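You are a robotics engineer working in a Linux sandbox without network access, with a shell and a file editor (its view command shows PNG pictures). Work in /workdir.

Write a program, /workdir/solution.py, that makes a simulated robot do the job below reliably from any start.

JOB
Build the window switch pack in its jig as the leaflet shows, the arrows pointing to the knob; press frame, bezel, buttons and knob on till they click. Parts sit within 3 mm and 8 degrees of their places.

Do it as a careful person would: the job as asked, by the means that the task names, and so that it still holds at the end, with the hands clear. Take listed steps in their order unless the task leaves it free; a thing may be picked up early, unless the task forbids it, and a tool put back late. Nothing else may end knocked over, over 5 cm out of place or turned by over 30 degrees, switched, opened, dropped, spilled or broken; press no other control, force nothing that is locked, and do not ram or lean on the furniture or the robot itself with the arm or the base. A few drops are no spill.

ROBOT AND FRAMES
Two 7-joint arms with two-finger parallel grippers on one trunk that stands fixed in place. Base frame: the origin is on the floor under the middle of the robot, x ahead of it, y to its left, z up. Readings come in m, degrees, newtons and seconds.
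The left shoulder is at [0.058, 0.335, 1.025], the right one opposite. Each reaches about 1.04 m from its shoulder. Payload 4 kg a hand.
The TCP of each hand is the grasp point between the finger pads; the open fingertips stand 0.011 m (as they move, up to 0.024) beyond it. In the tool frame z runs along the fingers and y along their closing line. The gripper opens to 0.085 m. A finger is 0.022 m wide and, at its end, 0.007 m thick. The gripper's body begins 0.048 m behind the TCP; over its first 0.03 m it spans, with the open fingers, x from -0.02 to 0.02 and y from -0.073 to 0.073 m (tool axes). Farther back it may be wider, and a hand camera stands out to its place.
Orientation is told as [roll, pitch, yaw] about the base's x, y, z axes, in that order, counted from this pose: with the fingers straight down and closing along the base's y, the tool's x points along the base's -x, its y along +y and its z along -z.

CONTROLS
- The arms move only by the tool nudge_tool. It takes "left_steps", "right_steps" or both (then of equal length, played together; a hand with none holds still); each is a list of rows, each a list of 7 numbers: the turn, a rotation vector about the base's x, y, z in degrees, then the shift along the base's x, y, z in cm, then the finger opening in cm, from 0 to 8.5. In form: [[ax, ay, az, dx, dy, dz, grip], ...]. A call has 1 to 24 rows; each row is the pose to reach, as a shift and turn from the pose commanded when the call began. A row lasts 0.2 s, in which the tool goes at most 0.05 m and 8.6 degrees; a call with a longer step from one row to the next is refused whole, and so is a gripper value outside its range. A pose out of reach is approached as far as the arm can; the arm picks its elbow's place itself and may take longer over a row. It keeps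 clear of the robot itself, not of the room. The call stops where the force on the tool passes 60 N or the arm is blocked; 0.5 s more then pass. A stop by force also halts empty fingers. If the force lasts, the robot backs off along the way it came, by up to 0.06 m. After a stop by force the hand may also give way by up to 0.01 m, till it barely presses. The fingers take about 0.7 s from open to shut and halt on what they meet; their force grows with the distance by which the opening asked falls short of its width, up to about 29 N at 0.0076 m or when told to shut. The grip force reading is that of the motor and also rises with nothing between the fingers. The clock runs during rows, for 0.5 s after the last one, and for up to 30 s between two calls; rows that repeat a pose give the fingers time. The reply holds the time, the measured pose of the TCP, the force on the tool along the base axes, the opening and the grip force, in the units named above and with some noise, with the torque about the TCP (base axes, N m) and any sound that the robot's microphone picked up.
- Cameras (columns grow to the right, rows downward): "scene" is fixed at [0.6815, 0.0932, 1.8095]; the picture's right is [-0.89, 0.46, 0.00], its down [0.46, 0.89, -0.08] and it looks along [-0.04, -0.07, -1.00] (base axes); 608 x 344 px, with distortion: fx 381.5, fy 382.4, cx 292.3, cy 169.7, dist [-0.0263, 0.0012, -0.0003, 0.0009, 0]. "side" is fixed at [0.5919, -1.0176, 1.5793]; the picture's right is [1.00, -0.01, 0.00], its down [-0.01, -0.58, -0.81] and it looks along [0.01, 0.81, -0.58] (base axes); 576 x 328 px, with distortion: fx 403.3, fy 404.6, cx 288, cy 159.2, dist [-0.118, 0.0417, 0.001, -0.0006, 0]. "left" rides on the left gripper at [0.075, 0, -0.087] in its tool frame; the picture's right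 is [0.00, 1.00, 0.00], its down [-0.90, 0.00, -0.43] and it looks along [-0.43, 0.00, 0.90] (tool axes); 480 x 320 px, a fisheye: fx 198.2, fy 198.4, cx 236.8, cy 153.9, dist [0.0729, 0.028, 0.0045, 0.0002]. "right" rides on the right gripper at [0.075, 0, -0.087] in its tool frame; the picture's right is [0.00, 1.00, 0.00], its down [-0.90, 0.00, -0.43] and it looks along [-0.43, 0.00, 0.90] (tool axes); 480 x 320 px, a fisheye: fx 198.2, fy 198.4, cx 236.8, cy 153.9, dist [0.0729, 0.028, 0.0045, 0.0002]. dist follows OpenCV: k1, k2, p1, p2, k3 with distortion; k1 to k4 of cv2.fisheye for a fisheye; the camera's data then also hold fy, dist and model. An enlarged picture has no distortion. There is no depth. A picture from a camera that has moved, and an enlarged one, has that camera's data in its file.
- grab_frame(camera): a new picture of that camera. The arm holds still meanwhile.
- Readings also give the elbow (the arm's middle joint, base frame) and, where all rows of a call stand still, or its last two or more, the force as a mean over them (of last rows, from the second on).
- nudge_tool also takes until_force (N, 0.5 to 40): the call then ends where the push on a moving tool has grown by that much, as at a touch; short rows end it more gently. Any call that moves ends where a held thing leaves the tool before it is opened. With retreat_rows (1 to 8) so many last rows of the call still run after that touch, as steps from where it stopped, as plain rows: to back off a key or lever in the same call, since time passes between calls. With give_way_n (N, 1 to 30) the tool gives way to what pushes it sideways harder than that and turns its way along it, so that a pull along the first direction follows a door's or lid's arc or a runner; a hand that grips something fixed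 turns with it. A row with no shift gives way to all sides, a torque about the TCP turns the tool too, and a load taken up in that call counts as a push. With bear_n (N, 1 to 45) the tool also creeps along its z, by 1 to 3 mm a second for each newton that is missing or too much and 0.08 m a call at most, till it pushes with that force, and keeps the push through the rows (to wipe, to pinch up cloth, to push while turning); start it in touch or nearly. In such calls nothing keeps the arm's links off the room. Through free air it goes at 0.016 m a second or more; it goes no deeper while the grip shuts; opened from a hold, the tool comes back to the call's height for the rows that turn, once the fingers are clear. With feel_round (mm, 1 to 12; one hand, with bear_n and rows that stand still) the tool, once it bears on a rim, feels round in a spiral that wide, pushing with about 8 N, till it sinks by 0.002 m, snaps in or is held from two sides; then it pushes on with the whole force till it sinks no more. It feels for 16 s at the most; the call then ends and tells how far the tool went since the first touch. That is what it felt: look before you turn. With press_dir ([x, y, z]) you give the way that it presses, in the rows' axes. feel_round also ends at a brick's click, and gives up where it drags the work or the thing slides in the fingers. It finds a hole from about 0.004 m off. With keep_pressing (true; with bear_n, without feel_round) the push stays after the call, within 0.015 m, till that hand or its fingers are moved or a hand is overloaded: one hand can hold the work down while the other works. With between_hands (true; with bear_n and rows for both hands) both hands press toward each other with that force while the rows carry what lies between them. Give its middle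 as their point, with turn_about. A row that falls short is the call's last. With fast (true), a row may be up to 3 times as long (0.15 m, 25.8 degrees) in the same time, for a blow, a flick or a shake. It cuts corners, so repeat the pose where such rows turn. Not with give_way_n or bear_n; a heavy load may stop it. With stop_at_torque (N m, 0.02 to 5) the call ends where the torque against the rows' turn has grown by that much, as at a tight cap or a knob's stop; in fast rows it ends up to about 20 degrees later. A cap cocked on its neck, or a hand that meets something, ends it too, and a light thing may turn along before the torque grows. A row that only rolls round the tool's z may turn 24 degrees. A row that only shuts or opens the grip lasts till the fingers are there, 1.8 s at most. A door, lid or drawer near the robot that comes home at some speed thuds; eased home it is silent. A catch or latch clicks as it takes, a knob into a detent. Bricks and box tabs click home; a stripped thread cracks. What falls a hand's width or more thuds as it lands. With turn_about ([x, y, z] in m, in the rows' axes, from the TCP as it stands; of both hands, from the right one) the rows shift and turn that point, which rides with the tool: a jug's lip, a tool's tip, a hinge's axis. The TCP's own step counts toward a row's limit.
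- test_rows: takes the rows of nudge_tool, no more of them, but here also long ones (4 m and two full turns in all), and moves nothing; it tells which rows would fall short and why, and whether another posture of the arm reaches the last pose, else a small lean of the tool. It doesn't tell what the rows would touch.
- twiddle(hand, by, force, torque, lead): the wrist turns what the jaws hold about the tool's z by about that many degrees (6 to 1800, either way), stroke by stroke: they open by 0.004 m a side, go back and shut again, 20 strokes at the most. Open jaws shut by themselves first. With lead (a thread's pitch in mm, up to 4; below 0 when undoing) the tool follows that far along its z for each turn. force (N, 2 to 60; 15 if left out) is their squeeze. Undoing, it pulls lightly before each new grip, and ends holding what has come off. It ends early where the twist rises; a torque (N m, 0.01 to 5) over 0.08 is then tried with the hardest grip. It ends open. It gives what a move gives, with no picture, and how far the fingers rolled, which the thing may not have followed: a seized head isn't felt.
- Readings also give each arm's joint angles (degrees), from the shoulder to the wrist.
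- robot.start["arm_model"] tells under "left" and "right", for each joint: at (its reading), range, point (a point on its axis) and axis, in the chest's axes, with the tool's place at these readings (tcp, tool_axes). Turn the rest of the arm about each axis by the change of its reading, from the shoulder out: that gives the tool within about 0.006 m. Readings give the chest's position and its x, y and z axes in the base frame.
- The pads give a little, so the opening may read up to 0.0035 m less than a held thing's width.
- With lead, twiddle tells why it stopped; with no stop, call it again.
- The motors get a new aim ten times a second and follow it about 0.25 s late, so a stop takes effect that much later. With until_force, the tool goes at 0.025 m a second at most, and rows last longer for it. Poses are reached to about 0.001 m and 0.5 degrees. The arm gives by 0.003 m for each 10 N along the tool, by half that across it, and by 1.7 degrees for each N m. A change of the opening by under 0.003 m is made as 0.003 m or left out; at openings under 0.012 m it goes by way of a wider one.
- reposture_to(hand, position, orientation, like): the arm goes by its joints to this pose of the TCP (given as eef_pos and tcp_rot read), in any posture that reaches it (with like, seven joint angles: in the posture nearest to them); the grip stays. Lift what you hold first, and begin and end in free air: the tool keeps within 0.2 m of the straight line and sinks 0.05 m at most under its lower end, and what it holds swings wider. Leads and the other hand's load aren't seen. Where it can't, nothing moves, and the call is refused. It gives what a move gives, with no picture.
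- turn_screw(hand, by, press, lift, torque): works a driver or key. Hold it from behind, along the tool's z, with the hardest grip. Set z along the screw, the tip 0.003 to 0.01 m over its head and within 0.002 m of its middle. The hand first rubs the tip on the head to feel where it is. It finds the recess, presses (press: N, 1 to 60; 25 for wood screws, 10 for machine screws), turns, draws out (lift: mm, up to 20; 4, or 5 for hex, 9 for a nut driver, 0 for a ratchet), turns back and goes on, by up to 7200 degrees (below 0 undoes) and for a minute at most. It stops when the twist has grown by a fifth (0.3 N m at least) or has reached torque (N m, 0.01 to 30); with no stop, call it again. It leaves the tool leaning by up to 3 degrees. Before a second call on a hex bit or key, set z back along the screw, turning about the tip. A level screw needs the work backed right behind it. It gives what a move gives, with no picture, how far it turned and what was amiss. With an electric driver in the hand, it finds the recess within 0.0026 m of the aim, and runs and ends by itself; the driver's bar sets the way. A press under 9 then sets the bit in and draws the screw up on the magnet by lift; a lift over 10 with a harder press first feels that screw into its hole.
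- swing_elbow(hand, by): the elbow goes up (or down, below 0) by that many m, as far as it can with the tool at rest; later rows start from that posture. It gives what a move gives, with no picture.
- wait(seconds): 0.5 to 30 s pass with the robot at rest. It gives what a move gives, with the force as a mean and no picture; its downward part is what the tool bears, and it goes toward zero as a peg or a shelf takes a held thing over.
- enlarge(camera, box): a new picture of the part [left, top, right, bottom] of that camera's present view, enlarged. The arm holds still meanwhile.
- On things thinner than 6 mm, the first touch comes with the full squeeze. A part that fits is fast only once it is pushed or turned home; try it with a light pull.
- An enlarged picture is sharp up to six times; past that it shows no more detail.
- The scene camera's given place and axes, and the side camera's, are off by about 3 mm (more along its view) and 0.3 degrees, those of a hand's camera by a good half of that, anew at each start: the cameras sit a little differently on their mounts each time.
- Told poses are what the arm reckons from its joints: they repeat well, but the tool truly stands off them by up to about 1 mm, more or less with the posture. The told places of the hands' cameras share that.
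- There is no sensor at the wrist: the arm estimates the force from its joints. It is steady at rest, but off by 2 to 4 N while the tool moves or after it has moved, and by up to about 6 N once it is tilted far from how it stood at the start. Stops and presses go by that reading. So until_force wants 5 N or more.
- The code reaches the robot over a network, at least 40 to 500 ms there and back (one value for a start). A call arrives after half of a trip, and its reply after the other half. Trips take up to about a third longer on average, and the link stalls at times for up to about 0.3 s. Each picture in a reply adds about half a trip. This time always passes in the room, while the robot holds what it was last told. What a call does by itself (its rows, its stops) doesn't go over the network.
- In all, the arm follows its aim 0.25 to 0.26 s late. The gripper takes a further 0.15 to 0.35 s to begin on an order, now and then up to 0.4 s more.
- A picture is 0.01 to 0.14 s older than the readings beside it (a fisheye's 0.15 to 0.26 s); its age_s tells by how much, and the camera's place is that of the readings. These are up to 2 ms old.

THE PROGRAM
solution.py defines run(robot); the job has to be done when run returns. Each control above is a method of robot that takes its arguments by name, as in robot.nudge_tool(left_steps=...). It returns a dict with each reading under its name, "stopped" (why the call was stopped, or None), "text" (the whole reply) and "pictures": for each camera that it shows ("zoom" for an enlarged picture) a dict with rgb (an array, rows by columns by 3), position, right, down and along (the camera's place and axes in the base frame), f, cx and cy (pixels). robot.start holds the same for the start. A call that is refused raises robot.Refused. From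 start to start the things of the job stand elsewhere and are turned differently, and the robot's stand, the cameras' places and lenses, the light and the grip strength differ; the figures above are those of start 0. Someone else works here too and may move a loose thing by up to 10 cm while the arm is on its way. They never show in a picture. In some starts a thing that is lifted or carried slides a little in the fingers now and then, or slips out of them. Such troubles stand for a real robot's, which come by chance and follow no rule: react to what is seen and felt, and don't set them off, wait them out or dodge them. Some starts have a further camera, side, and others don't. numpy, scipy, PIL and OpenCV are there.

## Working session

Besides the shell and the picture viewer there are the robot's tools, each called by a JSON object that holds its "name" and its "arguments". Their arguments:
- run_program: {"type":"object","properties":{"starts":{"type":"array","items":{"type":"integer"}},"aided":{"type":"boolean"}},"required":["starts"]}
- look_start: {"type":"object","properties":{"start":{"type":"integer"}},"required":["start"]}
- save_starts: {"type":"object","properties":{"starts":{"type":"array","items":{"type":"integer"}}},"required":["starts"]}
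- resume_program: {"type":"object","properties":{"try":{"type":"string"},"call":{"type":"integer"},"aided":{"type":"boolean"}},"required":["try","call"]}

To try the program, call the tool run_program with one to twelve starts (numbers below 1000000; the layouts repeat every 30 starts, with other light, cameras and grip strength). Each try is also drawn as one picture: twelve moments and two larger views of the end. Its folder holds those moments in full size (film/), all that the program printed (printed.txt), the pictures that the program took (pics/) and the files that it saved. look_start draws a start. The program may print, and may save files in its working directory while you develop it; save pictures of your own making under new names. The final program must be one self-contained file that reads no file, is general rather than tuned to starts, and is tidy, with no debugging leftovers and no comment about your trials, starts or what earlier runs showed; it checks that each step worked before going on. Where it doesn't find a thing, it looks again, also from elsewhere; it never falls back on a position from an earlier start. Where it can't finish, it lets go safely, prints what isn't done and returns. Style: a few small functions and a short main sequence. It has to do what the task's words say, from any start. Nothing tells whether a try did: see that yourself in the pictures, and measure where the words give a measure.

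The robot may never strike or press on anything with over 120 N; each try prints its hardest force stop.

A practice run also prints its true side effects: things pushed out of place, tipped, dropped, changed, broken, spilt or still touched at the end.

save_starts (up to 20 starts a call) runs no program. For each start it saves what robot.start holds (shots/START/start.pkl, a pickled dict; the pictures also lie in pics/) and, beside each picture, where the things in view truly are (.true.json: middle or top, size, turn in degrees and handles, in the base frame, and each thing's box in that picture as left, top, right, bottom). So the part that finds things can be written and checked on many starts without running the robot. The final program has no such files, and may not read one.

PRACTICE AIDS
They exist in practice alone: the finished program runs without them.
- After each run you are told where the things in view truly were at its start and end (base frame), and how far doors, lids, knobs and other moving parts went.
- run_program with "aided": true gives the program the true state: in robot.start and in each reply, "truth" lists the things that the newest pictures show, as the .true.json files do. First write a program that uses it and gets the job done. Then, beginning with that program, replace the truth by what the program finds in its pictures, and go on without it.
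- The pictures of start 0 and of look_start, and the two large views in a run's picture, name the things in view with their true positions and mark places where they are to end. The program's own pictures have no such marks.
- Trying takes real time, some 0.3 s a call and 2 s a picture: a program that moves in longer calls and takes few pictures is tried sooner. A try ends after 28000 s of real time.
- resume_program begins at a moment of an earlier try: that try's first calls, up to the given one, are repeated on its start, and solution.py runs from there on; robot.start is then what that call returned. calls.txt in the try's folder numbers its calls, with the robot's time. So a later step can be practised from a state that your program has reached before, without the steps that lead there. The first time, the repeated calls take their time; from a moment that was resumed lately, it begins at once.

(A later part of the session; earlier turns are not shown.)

{"name": "run_program", "arguments": {"starts": [1052,1053,1054,1055,1056,1057,1058,1059,1060,1061]}}

```text
start 1052: the program ran to its end; ended at 907 s after 659 calls; force stops 0; side effects: none; picture: runs/033_start1052/film.png
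truly, at the start (base frame, m): black base shell middle [0.818, 0.255, 0.734], turned -92.0 degrees; green circuit board middle [0.747, 0.303, 0.74], turned -83.0 degrees; grey keypad middle [0.667, 0.294, 0.737], turned -83.0 degrees; yellow pusher middle [0.571, 0.348, 0.736], turned -97.0 degrees; yellow pusher middle [0.567, 0.318, 0.736], turned -97.0 degrees; yellow pusher middle [0.563, 0.289, 0.736], turned -97.0 degrees; yellow pusher middle [0.559, 0.259, 0.736], turned -97.0 degrees; yellow pusher middle [0.556, 0.229, 0.736], turned -97.0 degrees; yellow pusher middle [0.552, 0.199, 0.736], turned -97.0 degrees; white guide frame middle [0.674, -0.198, 0.741], turned -81.0 degrees; silver bezel middle [0.845, -0.171, 0.726], turned -67.0 degrees; red lock button middle [0.65, -0.068, 0.73], turned -58.0 degrees; green unlock button middle [0.609, -0.21, 0.73], turned -74.0 degrees; black window button middle [0.623, 0.146, 0.73], turned -75.0 degrees; black window button middle [0.647, 0.1, 0.73], turned -82.0 degrees; black window button middle [0.657, -0.02, 0.73], turned -123.0 degrees
truly, at the end (base frame, m): black base shell middle [0.715, 0.038, 0.744], turned -90.0 degrees; green circuit board middle [0.715, 0.044, 0.752], turned -90.0 degrees; grey keypad middle [0.715, 0.065, 0.751], turned -90.0 degrees; white guide frame middle [0.715, 0.045, 0.761], turned -90.0 degrees; silver bezel middle [0.715, 0.045, 0.766], turned -90.0 degrees; red lock button middle [0.704, 0.103, 0.774], turned -90.0 degrees; green unlock button middle [0.727, 0.103, 0.774], turned -90.0 degrees; black window button middle [0.727, 0.065, 0.774], turned -90.0 degrees; black window button middle [0.704, 0.065, 0.774], turned -90.0 degrees; black window button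 middle [0.703, 0.027, 0.774], turned -90.0 degrees; black window button middle [0.726, 0.027, 0.774], turned -90.0 degrees; round mirror knob middle [0.715, -0.011, 0.78], turned -76.0 degrees; red plug middle [0.555, -0.372, 0.726], turned 0.0 degrees; red test lead middle [0.578, -0.489, 0.722]; red plug middle [0.601, -0.372, 0.726], turned 0.0 degrees; pusher holder middle [0.561, 0.275, 0.726], turned -97.0 degrees

start 1053: the program ran to its end; ended at 889 s after 658 calls; force stops 0; side effects: none; picture: runs/033_start1053/film.png
truly, at the start (base frame, m): black base shell middle [0.842, 0.221, 0.734], turned -102.0 degrees; green circuit board middle [0.737, 0.294, 0.74], turned -86.0 degrees; grey keypad middle [0.658, 0.289, 0.737], turned -86.0 degrees; yellow pusher middle [0.542, 0.29, 0.736], turned -78.0 degrees; yellow pusher middle [0.549, 0.26, 0.736], turned -78.0 degrees; yellow pusher middle [0.555, 0.231, 0.736], turned -78.0 degrees; yellow pusher middle [0.561, 0.202, 0.736], turned -78.0 degrees; yellow pusher middle [0.567, 0.172, 0.736], turned -78.0 degrees; yellow pusher middle [0.574, 0.143, 0.736], turned -78.0 degrees; white guide frame middle [0.677, -0.201, 0.741], turned -79.0 degrees; silver bezel middle [0.824, -0.088, 0.726], turned -68.0 degrees; red lock button middle [0.651, -0.083, 0.73], turned -104.0 degrees; green unlock button middle [0.554, -0.206, 0.73], turned -127.0 degrees; black window button middle [0.648, 0.056, 0.73], turned -114.0 degrees; black window button middle [0.564, -0.026, 0.73], turned -77.0 degrees; black window button middle [0.645, 0.113, 0.73], turned -127.0 degrees
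truly, at the end (base frame, m): black base shell middle [0.715, 0.038, 0.744], turned -90.0 degrees; green circuit board middle [0.716, 0.043, 0.752], turned -90.0 degrees; grey keypad middle [0.715, 0.064, 0.751], turned -90.0 degrees; white guide frame middle [0.715, 0.045, 0.761], turned -90.0 degrees; silver bezel middle [0.715, 0.045, 0.766], turned -90.0 degrees; red lock button middle [0.704, 0.103, 0.774], turned -90.0 degrees; green unlock button middle [0.727, 0.103, 0.774], turned -90.0 degrees; black window button middle [0.704, 0.065, 0.774], turned -90.0 degrees; black window button middle [0.727, 0.065, 0.774], turned -90.0 degrees; black window button middle [0.727, 0.027, 0.774], turned -90.0 degrees; black window button middle [0.704, 0.027, 0.774], turned -90.0 degrees; round mirror knob middle [0.715, -0.011, 0.78], turned -61.0 degrees; red plug middle [0.555, -0.372, 0.726], turned 0.0 degrees; red test lead middle [0.578, -0.489, 0.722]; red plug middle [0.601, -0.372, 0.726], turned 0.0 degrees; pusher holder middle [0.558, 0.216, 0.726], turned -78.0 degrees
Mishap with the keypad: a part slipped out of the left hand

start 1054: the program ran to its end; ended at 1041 s after 752 calls; force stops 0; side effects: none; picture: runs/033_start1054/film.png
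truly, at the start (base frame, m): black base shell middle [0.836, 0.237, 0.734], turned -90.0 degrees; green circuit board middle [0.73, 0.238, 0.74], turned -80.0 degrees; grey keypad middle [0.651, 0.226, 0.737], turned -80.0 degrees; yellow pusher middle [0.569, 0.344, 0.736], turned -95.0 degrees; yellow pusher middle [0.566, 0.314, 0.736], turned -95.0 degrees; yellow pusher middle [0.563, 0.284, 0.736], turned -95.0 degrees; yellow pusher middle [0.561, 0.254, 0.736], turned -95.0 degrees; yellow pusher middle [0.558, 0.224, 0.736], turned -95.0 degrees; yellow pusher middle [0.555, 0.194, 0.736], turned -95.0 degrees; white guide frame middle [0.677, -0.147, 0.741], turned -103.0 degrees; silver bezel middle [0.82, -0.103, 0.726], turned -93.0 degrees; red lock button middle [0.592, -0.144, 0.73], turned -75.0 degrees; green unlock button middle [0.654, -0.257, 0.73], turned -124.0 degrees; black window button middle [0.561, 0.021, 0.73], turned -75.0 degrees; black window button middle [0.625, 0.014, 0.73], turned -90.0 degrees; black window button middle [0.61, 0.058, 0.73], turned -113.0 degrees
truly, at the end (base frame, m): black base shell middle [0.715, 0.038, 0.744], turned -90.0 degrees; green circuit board middle [0.715, 0.043, 0.752], turned -90.0 degrees; grey keypad middle [0.715, 0.064, 0.751], turned -90.0 degrees; yellow pusher middle [0.726, 0.102, 0.767], turned -102.0 degrees; yellow pusher middle [0.704, 0.102, 0.767], turned -101.0 degrees; yellow pusher middle [0.726, 0.065, 0.767], turned -106.0 degrees; yellow pusher middle [0.704, 0.065, 0.767], turned -101.0 degrees; yellow pusher middle [0.726, 0.026, 0.767], turned -101.0 degrees; yellow pusher middle [0.704, 0.026, 0.767], turned -101.0 degrees; white guide frame middle [0.715,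 0.045, 0.761], turned -90.0 degrees; silver bezel middle [0.715, 0.045, 0.766], turned -90.0 degrees; red lock button middle [0.704, 0.103, 0.774], turned -90.0 degrees; green unlock button middle [0.727, 0.103, 0.774], turned 90.0 degrees; black window button middle [0.703, 0.027, 0.774], turned -90.0 degrees; black window button middle [0.726, 0.065, 0.774], turned -90.0 degrees; black window button middle [0.726, 0.027, 0.774], turned -90.0 degrees
Mishap with the green button: a part slipped out of the right hand
Mishap with the window button: the window button is no longer where it was

start 1055: the program ran to its end; ended at 952 s after 659 calls; force stops 0; side effects: none; picture: runs/033_start1055/film.png
truly, at the start (base frame, m): black base shell middle [0.865, 0.281, 0.734], turned -84.0 degrees; green circuit board middle [0.74, 0.252, 0.74], turned -92.0 degrees; grey keypad middle [0.66, 0.256, 0.737], turned -92.0 degrees; yellow pusher middle [0.551, 0.288, 0.736], turned -70.0 degrees; yellow pusher middle [0.561, 0.259, 0.736], turned -70.0 degrees; yellow pusher middle [0.571, 0.231, 0.736], turned -70.0 degrees; yellow pusher middle [0.581, 0.203, 0.736], turned -70.0 degrees; yellow pusher middle [0.601, 0.146, 0.736], turned -70.0 degrees; white guide frame middle [0.698, -0.174, 0.741], turned -92.0 degrees; silver bezel middle [0.81, -0.182, 0.726], turned -64.0 degrees; red lock button middle [0.546, -0.029, 0.73], turned -81.0 degrees; green unlock button middle [0.561, -0.091, 0.73], turned -69.0 degrees; black window button middle [0.666, -0.012, 0.73], turned -90.0 degrees; black window button middle [0.643, 0.055, 0.73], turned -90.0 degrees; black window button middle [0.576, 0.057, 0.73], turned -78.0 degrees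; black window button middle [0.592, 0.006, 0.73], turned -108.0 degrees
truly, at the end (base frame, m): black base shell middle [0.715, 0.038, 0.744], turned -90.0 degrees; green circuit board middle [0.715, 0.044, 0.752], turned -90.0 degrees; grey keypad middle [0.715, 0.065, 0.751], turned -90.0 degrees; white guide frame middle [0.715, 0.045, 0.761], turned -90.0 degrees; silver bezel middle [0.715, 0.045, 0.766], turned -90.0 degrees; red lock button middle [0.704, 0.103, 0.774], turned -90.0 degrees; green unlock button middle [0.727, 0.103, 0.774], turned -90.0 degrees; black window button middle [0.703, 0.027, 0.774], turned -90.0 degrees; black window button middle [0.727, 0.065, 0.774], turned -90.0 degrees; black window button middle [0.704, 0.065, 0.774], turned -90.0 degrees; black window button middle [0.726, 0.027, 0.774], turned -90.0 degrees; round mirror knob middle [0.715, -0.011, 0.78], turned -104.0 degrees; red plug middle [0.555, -0.372, 0.726], turned 0.0 degrees; red test lead middle [0.578, -0.489, 0.722]; red plug middle [0.601, -0.372, 0.726], turned 0.0 degrees; pusher holder middle [0.576, 0.217, 0.726], turned -70.0 degrees
Mishap with the guide frame: the fingers don't get down beside the guide frame

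start 1056: the program ran to its end; ended at 959 s after 623 calls; force stops 0; side effects: none; picture: runs/033_start1056/film.png
truly, at the start (base frame, m): black base shell middle [0.836, 0.222, 0.734], turned -100.0 degrees; green circuit board middle [0.747, 0.235, 0.74], turned -93.0 degrees; grey keypad middle [0.667, 0.24, 0.737], turned -93.0 degrees; yellow pusher middle [0.552, 0.341, 0.736], turned -72.0 degrees; yellow pusher middle [0.561, 0.312, 0.736], turned -72.0 degrees; yellow pusher middle [0.571, 0.284, 0.736], turned -72.0 degrees; yellow pusher middle [0.58, 0.255, 0.736], turned -72.0 degrees; yellow pusher middle [0.589, 0.227, 0.736], turned -72.0 degrees; yellow pusher middle [0.598, 0.198, 0.736], turned -72.0 degrees; white guide frame middle [0.686, -0.176, 0.741], turned -72.0 degrees; silver bezel middle [0.832, -0.171, 0.726], turned -94.0 degrees; red lock button middle [0.561, -0.176, 0.73], turned -97.0 degrees; green unlock button middle [0.598, -0.15, 0.73], turned -81.0 degrees; black window button middle [0.594, 0.111, 0.73], turned -108.0 degrees; black window button middle [0.645, 0.106, 0.73], turned -99.0 degrees; black window button middle [0.62, -0.017, 0.73], turned -115.0 degrees
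truly, at the end (base frame, m): black base shell middle [0.715, 0.038, 0.744], turned -90.0 degrees; green circuit board middle [0.714, 0.044, 0.752], turned -90.0 degrees; grey keypad middle [0.715, 0.065, 0.751], turned -90.0 degrees; yellow pusher middle [0.727, 0.103, 0.767], turned -74.0 degrees; yellow pusher middle [0.704, 0.103, 0.767], turned -74.0 degrees; yellow pusher middle [0.727, 0.066, 0.767], turned -76.0 degrees; yellow pusher middle [0.704, 0.065, 0.767], turned -75.0 degrees; yellow pusher middle [0.726, 0.028, 0.767], turned -72.0 degrees; yellow pusher middle [0.704, 0.028, 0.767], turned -75.0 degrees; white guide frame middle [0.715, 0.045, 0.761], turned -90.0 degrees; silver bezel middle [0.715, 0.045, 0.766], turned -90.0 degrees; red lock button middle [0.704, 0.103, 0.774], turned -90.0 degrees; green unlock button middle [0.727, 0.103, 0.774], turned -90.0 degrees; black window button middle [0.703, 0.065, 0.774], turned -90.0 degrees; black window button middle [0.726, 0.065, 0.774], turned -90.0 degrees; black window button middle [0.703, 0.027, 0.774], turned -90.0 degrees

start 1057: the program ran to its end; ended at 844 s after 637 calls; force stops 0; side effects: none; picture: runs/033_start1057/film.png
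truly, at the start (base frame, m): black base shell middle [0.81, 0.298, 0.734], turned -91.0 degrees; green circuit board middle [0.732, 0.262, 0.74], turned -87.0 degrees; grey keypad middle [0.652, 0.259, 0.737], turned -87.0 degrees; yellow pusher middle [0.543, 0.309, 0.736], turned -85.0 degrees; yellow pusher middle [0.546, 0.28, 0.736], turned -85.0 degrees; yellow pusher middle [0.548, 0.25, 0.736], turned -85.0 degrees; yellow pusher middle [0.551, 0.22, 0.736], turned -85.0 degrees; yellow pusher middle [0.553, 0.19, 0.736], turned -85.0 degrees; yellow pusher middle [0.556, 0.16, 0.736], turned -85.0 degrees; white guide frame middle [0.682, -0.2, 0.741], turned -97.0 degrees; silver bezel middle [0.827, -0.088, 0.726], turned -77.0 degrees; red lock button middle [0.652, -0.078, 0.73], turned -71.0 degrees; green unlock button middle [0.611, -0.192, 0.73], turned -114.0 degrees; black window button middle [0.666, 0.115, 0.73], turned -95.0 degrees; black window button middle [0.574, 0.112, 0.73], turned -105.0 degrees; black window button middle [0.649, 0.06, 0.73], turned -99.0 degrees
truly, at the end (base frame, m): black base shell middle [0.715, 0.038, 0.744], turned -90.0 degrees; green circuit board middle [0.715, 0.044, 0.752], turned -90.0 degrees; grey keypad middle [0.715, 0.065, 0.751], turned -90.0 degrees; yellow pusher middle [0.726, 0.102, 0.767], turned -81.0 degrees; yellow pusher middle [0.703, 0.102, 0.767], turned -81.0 degrees; yellow pusher middle [0.726, 0.064, 0.767], turned -82.0 degrees; yellow pusher middle [0.703, 0.064, 0.767], turned -82.0 degrees; yellow pusher middle [0.726, 0.026, 0.767], turned -82.0 degrees; yellow pusher middle [0.703, 0.026, 0.767], turned -82.0 degrees; white guide frame middle [0.715, 0.045, 0.761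], turned -90.0 degrees; silver bezel middle [0.715, 0.045, 0.766], turned -90.0 degrees; red lock button middle [0.704, 0.103, 0.774], turned -90.0 degrees; green unlock button middle [0.727, 0.103, 0.774], turned -90.0 degrees; black window button middle [0.727, 0.027, 0.774], turned -90.0 degrees; black window button middle [0.727, 0.065, 0.774], turned -90.0 degrees; black window button middle [0.704, 0.065, 0.774], turned -90.0 degrees

start 1058: the program ran to its end; ended at 997 s after 730 calls; force stops 0; side effects: none; picture: runs/033_start1058/film.png
truly, at the start (base frame, m): black base shell middle [0.837, 0.255, 0.734], turned -89.0 degrees; green circuit board middle [0.754, 0.283, 0.74], turned -92.0 degrees; grey keypad middle [0.674, 0.287, 0.737], turned -92.0 degrees; yellow pusher middle [0.603, 0.289, 0.736], turned -85.0 degrees; yellow pusher middle [0.606, 0.259, 0.736], turned -85.0 degrees; yellow pusher middle [0.608, 0.23, 0.736], turned -85.0 degrees; yellow pusher middle [0.611, 0.2, 0.736], turned -85.0 degrees; yellow pusher middle [0.613, 0.17, 0.736], turned -85.0 degrees; yellow pusher middle [0.616, 0.14, 0.736], turned -85.0 degrees; white guide frame middle [0.7, -0.149, 0.741], turned -80.0 degrees; silver bezel middle [0.821, -0.106, 0.726], turned -81.0 degrees; red lock button middle [0.543, -0.156, 0.73], turned -88.0 degrees; green unlock button middle [0.552, -0.229, 0.73], turned -133.0 degrees; black window button middle [0.662, 0.055, 0.73], turned -78.0 degrees; black window button middle [0.654, -0.014, 0.73], turned -78.0 degrees; black window button middle [0.596, -0.011, 0.73], turned -83.0 degrees
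truly, at the end (base frame, m): black base shell middle [0.715, 0.038, 0.744], turned -90.0 degrees; green circuit board middle [0.715, 0.043, 0.752], turned -90.0 degrees; grey keypad middle [0.715, 0.065, 0.751], turned -90.0 degrees; yellow pusher middle [0.726, 0.103, 0.767], turned -82.0 degrees; yellow pusher middle [0.704, 0.103, 0.767], turned -79.0 degrees; yellow pusher middle [0.727, 0.065, 0.767], turned -81.0 degrees; yellow pusher middle [0.704, 0.064, 0.767], turned -81.0 degrees; yellow pusher middle [0.727, 0.027, 0.767], turned -81.0 degrees; yellow pusher middle [0.704, 0.027, 0.767], turned -81.0 degrees; white guide frame middle [0.715, 0.045, 0.761], turned -90.0 degrees; silver bezel middle [0.715, 0.045, 0.766], turned -90.0 degrees; red lock button middle [0.704, 0.103, 0.774], turned -90.0 degrees; green unlock button middle [0.727, 0.103, 0.774], turned -90.0 degrees; black window button middle [0.704, 0.027, 0.774], turned -90.0 degrees; black window button middle [0.727, 0.027, 0.774], turned -90.0 degrees; black window button middle [0.704, 0.065, 0.774], turned -90.0 degrees
Mishap with the guide frame: a part slipped out of the right hand
Mishap with the bezel: the fingers don't get down beside the bezel

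start 1059: the program ran to its end; ended at 1028 s after 721 calls; force stops 0; side effects: none; picture: runs/033_start1059/film.png
truly, at the start (base frame, m): black base shell middle [0.817, 0.204, 0.734], turned -97.0 degrees; green circuit board middle [0.741, 0.282, 0.74], turned -91.0 degrees; grey keypad middle [0.661, 0.284, 0.737], turned -91.0 degrees; yellow pusher middle [0.556, 0.26, 0.736], turned -87.0 degrees; yellow pusher middle [0.557, 0.23, 0.736], turned -87.0 degrees; yellow pusher middle [0.559, 0.2, 0.736], turned -87.0 degrees; yellow pusher middle [0.56, 0.17, 0.736], turned -87.0 degrees; yellow pusher middle [0.561, 0.14, 0.736], turned -87.0 degrees; yellow pusher middle [0.563, 0.11, 0.736], turned -87.0 degrees; white guide frame middle [0.695, -0.209, 0.741], turned -80.0 degrees; silver bezel middle [0.798, -0.147, 0.726], turned -75.0 degrees; red lock button middle [0.557, -0.169, 0.73], turned -109.0 degrees; green unlock button middle [0.598, -0.236, 0.73], turned -118.0 degrees; black window button middle [0.573, -0.021, 0.73], turned -111.0 degrees; black window button middle [0.673, -0.081, 0.73], turned -86.0 degrees; black window button middle [0.562, 0.056, 0.73], turned -70.0 degrees
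truly, at the end (base frame, m): black base shell middle [0.715, 0.038, 0.744], turned -90.0 degrees; green circuit board middle [0.715, 0.044, 0.752], turned -90.0 degrees; grey keypad middle [0.715, 0.065, 0.751], turned -90.0 degrees; yellow pusher middle [0.727, 0.103, 0.767], turned -85.0 degrees; yellow pusher middle [0.703, 0.103, 0.767], turned -85.0 degrees; yellow pusher middle [0.704, 0.065, 0.767], turned -62.0 degrees; white guide frame middle [0.715, 0.045, 0.761], turned -90.0 degrees; silver bezel middle [0.715, 0.045, 0.766], turned -90.0 degrees; red lock button middle [0.704, 0.103, 0.774], turned -90.0 degrees; green unlock button middle [0.727, 0.103, 0.774], turned -90.0 degrees; black window button middle [0.704, 0.065, 0.774], turned -90.0 degrees; black window button middle [0.727, 0.027, 0.774], turned -90.0 degrees; black window button middle [0.727, 0.065, 0.774], turned -90.0 degrees; black window button middle [0.704, 0.027, 0.774], turned -90.0 degrees; round mirror knob middle [0.715, -0.011, 0.78], turned -103.0 degrees; red plug middle [0.555, -0.372, 0.726], turned 0.0 degrees
Mishap with the bezel: a part slipped out of the right hand

start 1060: the program ran to its end; ended at 974 s after 637 calls; force stops 0; side effects: none; picture: runs/033_start1060/film.png
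truly, at the start (base frame, m): black base shell middle [0.804, 0.287, 0.734], turned -91.0 degrees; green circuit board middle [0.738, 0.276, 0.74], turned -90.0 degrees; grey keypad middle [0.658, 0.277, 0.737], turned -90.0 degrees; yellow pusher middle [0.56, 0.343, 0.736], turned -85.0 degrees; yellow pusher middle [0.563, 0.313, 0.736], turned -85.0 degrees; yellow pusher middle [0.565, 0.283, 0.736], turned -85.0 degrees; yellow pusher middle [0.568, 0.253, 0.736], turned -85.0 degrees; yellow pusher middle [0.571, 0.223, 0.736], turned -85.0 degrees; yellow pusher middle [0.574, 0.194, 0.736], turned -85.0 degrees; white guide frame middle [0.692, -0.215, 0.741], turned -81.0 degrees; silver bezel middle [0.836, -0.136, 0.726], turned -110.0 degrees; red lock button middle [0.659, -0.045, 0.73], turned -57.0 degrees; green unlock button middle [0.724, -0.098, 0.73], turned -120.0 degrees; black window button middle [0.631, 0.152, 0.73], turned -127.0 degrees; black window button middle [0.571, 0.102, 0.73], turned -71.0 degrees; black window button middle [0.621, 0.082, 0.73], turned -87.0 degrees
truly, at the end (base frame, m): black base shell middle [0.715, 0.038, 0.744], turned -90.0 degrees; green circuit board middle [0.716, 0.043, 0.752], turned -90.0 degrees; grey keypad middle [0.715, 0.064, 0.751], turned -90.0 degrees; yellow pusher middle [0.727, 0.103, 0.767], turned -82.0 degrees; yellow pusher middle [0.704, 0.103, 0.767], turned -81.0 degrees; yellow pusher middle [0.727, 0.065, 0.767], turned -82.0 degrees; yellow pusher middle [0.704, 0.065, 0.767], turned -81.0 degrees; yellow pusher middle [0.727, 0.026, 0.767], turned -82.0 degrees; yellow pusher middle [0.704, 0.026, 0.767], turned -82.0 degrees; white guide frame middle [0.715, 0.045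, 0.761], turned -90.0 degrees; silver bezel middle [0.715, 0.045, 0.766], turned -90.0 degrees; red lock button middle [0.704, 0.103, 0.774], turned -90.0 degrees; green unlock button middle [0.727, 0.103, 0.774], turned -90.0 degrees; black window button middle [0.727, 0.027, 0.774], turned -90.0 degrees; black window button middle [0.704, 0.065, 0.774], turned -90.0 degrees; black window button middle [0.727, 0.065, 0.774], turned -90.0 degrees

start 1061: the program ran to its end; ended at 1023 s after 669 calls; force stops 0; side effects: none; picture: runs/033_start1061/film.png
truly, at the start (base frame, m): black base shell middle [0.835, 0.199, 0.734], turned -74.0 degrees; green circuit board middle [0.741, 0.298, 0.74], turned -81.0 degrees; grey keypad middle [0.662, 0.286, 0.737], turned -81.0 degrees; yellow pusher middle [0.553, 0.34, 0.736], turned -95.0 degrees; yellow pusher middle [0.551, 0.31, 0.736], turned -95.0 degrees; yellow pusher middle [0.548, 0.28, 0.736], turned -95.0 degrees; yellow pusher middle [0.546, 0.25, 0.736], turned -95.0 degrees; yellow pusher middle [0.543, 0.22, 0.736], turned -95.0 degrees; yellow pusher middle [0.541, 0.19, 0.736], turned -95.0 degrees; white guide frame middle [0.674, -0.171, 0.741], turned -95.0 degrees; silver bezel middle [0.861, -0.192, 0.726], turned -72.0 degrees; red lock button middle [0.561, -0.077, 0.73], turned -100.0 degrees; green unlock button middle [0.566, -0.225, 0.73], turned -106.0 degrees; black window button middle [0.639, 0.078, 0.73], turned -96.0 degrees; black window button middle [0.555, 0.07, 0.73], turned -103.0 degrees; black window button middle [0.61, -0.004, 0.73], turned -110.0 degrees
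truly, at the end (base frame, m): black base shell middle [0.715, 0.038, 0.744], turned -90.0 degrees; green circuit board middle [0.715, 0.044, 0.752], turned -90.0 degrees; grey keypad middle [0.715, 0.065, 0.751], turned -90.0 degrees; yellow pusher middle [0.727, 0.103, 0.767], turned -98.0 degrees; yellow pusher middle [0.727, 0.065, 0.767], turned -99.0 degrees; yellow pusher middle [0.704, 0.065, 0.767], turned -100.0 degrees; yellow pusher middle [0.727, 0.027, 0.767], turned -99.0 degrees; yellow pusher middle [0.704, 0.027, 0.767], turned -99.0 degrees; white guide frame middle [0.715, 0.045, 0.761], turned -90.0 degrees; silver bezel middle [0.715, 0.045, 0.766], turned -90.0 degrees; red lock button middle [0.704, 0.103, 0.774], turned -90.0 degrees; green unlock button middle [0.727, 0.103, 0.774], turned -90.0 degrees; black window button middle [0.727, 0.065, 0.774], turned -90.0 degrees; black window button middle [0.704, 0.065, 0.774], turned -90.0 degrees; black window button middle [0.703, 0.027, 0.774], turned -90.0 degrees; black window button middle [0.726, 0.027, 0.774], turned -90.0 degrees
Mishap with the red button: the jaws don't hold the red button
```

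```bash
cd /workdir; ls runs/033_start1054/film; ls runs/033_start1054/pics | tail -6; cat > mont.py <<'EOF'
import sys, glob, cv2, numpy as np
tiles=[]
for d in sorted(glob.glob(f'runs/{sys.argv[1]}_start*')):
    p=sorted(glob.glob(d+'/pics/*.png'))
    im=cv2.imread(p[-2]); h,w=im.shape[:2]
    s=min(400/w,230/h); im=cv2.resize(im,None,fx=s,fy=s,interpolation=cv2.INTER_AREA)
    t=np.zeros((250,400,3),np.uint8); t[20:20+im.shape[0],:im.shape[1]]=im
    cv2.putText(t,d.split('start')[1],(2,15),0,0.55,(0,255,255),1); tiles.append(t)
while len(tiles)%3: tiles.append(np.zeros_like(tiles[0]))
cv2.imwrite('my/mont.png',np.vstack([np.hstack(tiles[i:i+3]) for i in range(0,len(tiles),3)]))
EOF
python3 mont.py 033
```

```text
00_0s.png
01_36s.png
02_70s.png
03_132s.png
04_186s.png
05_262s.png
06_401s.png
07_552s.png
08_690s.png
09_809s.png
10_914s.png
11_1041s.png
784_zoom.json
784_zoom.png
791_zoom.json
791_zoom.png
793_zoom.json
793_zoom.png
```

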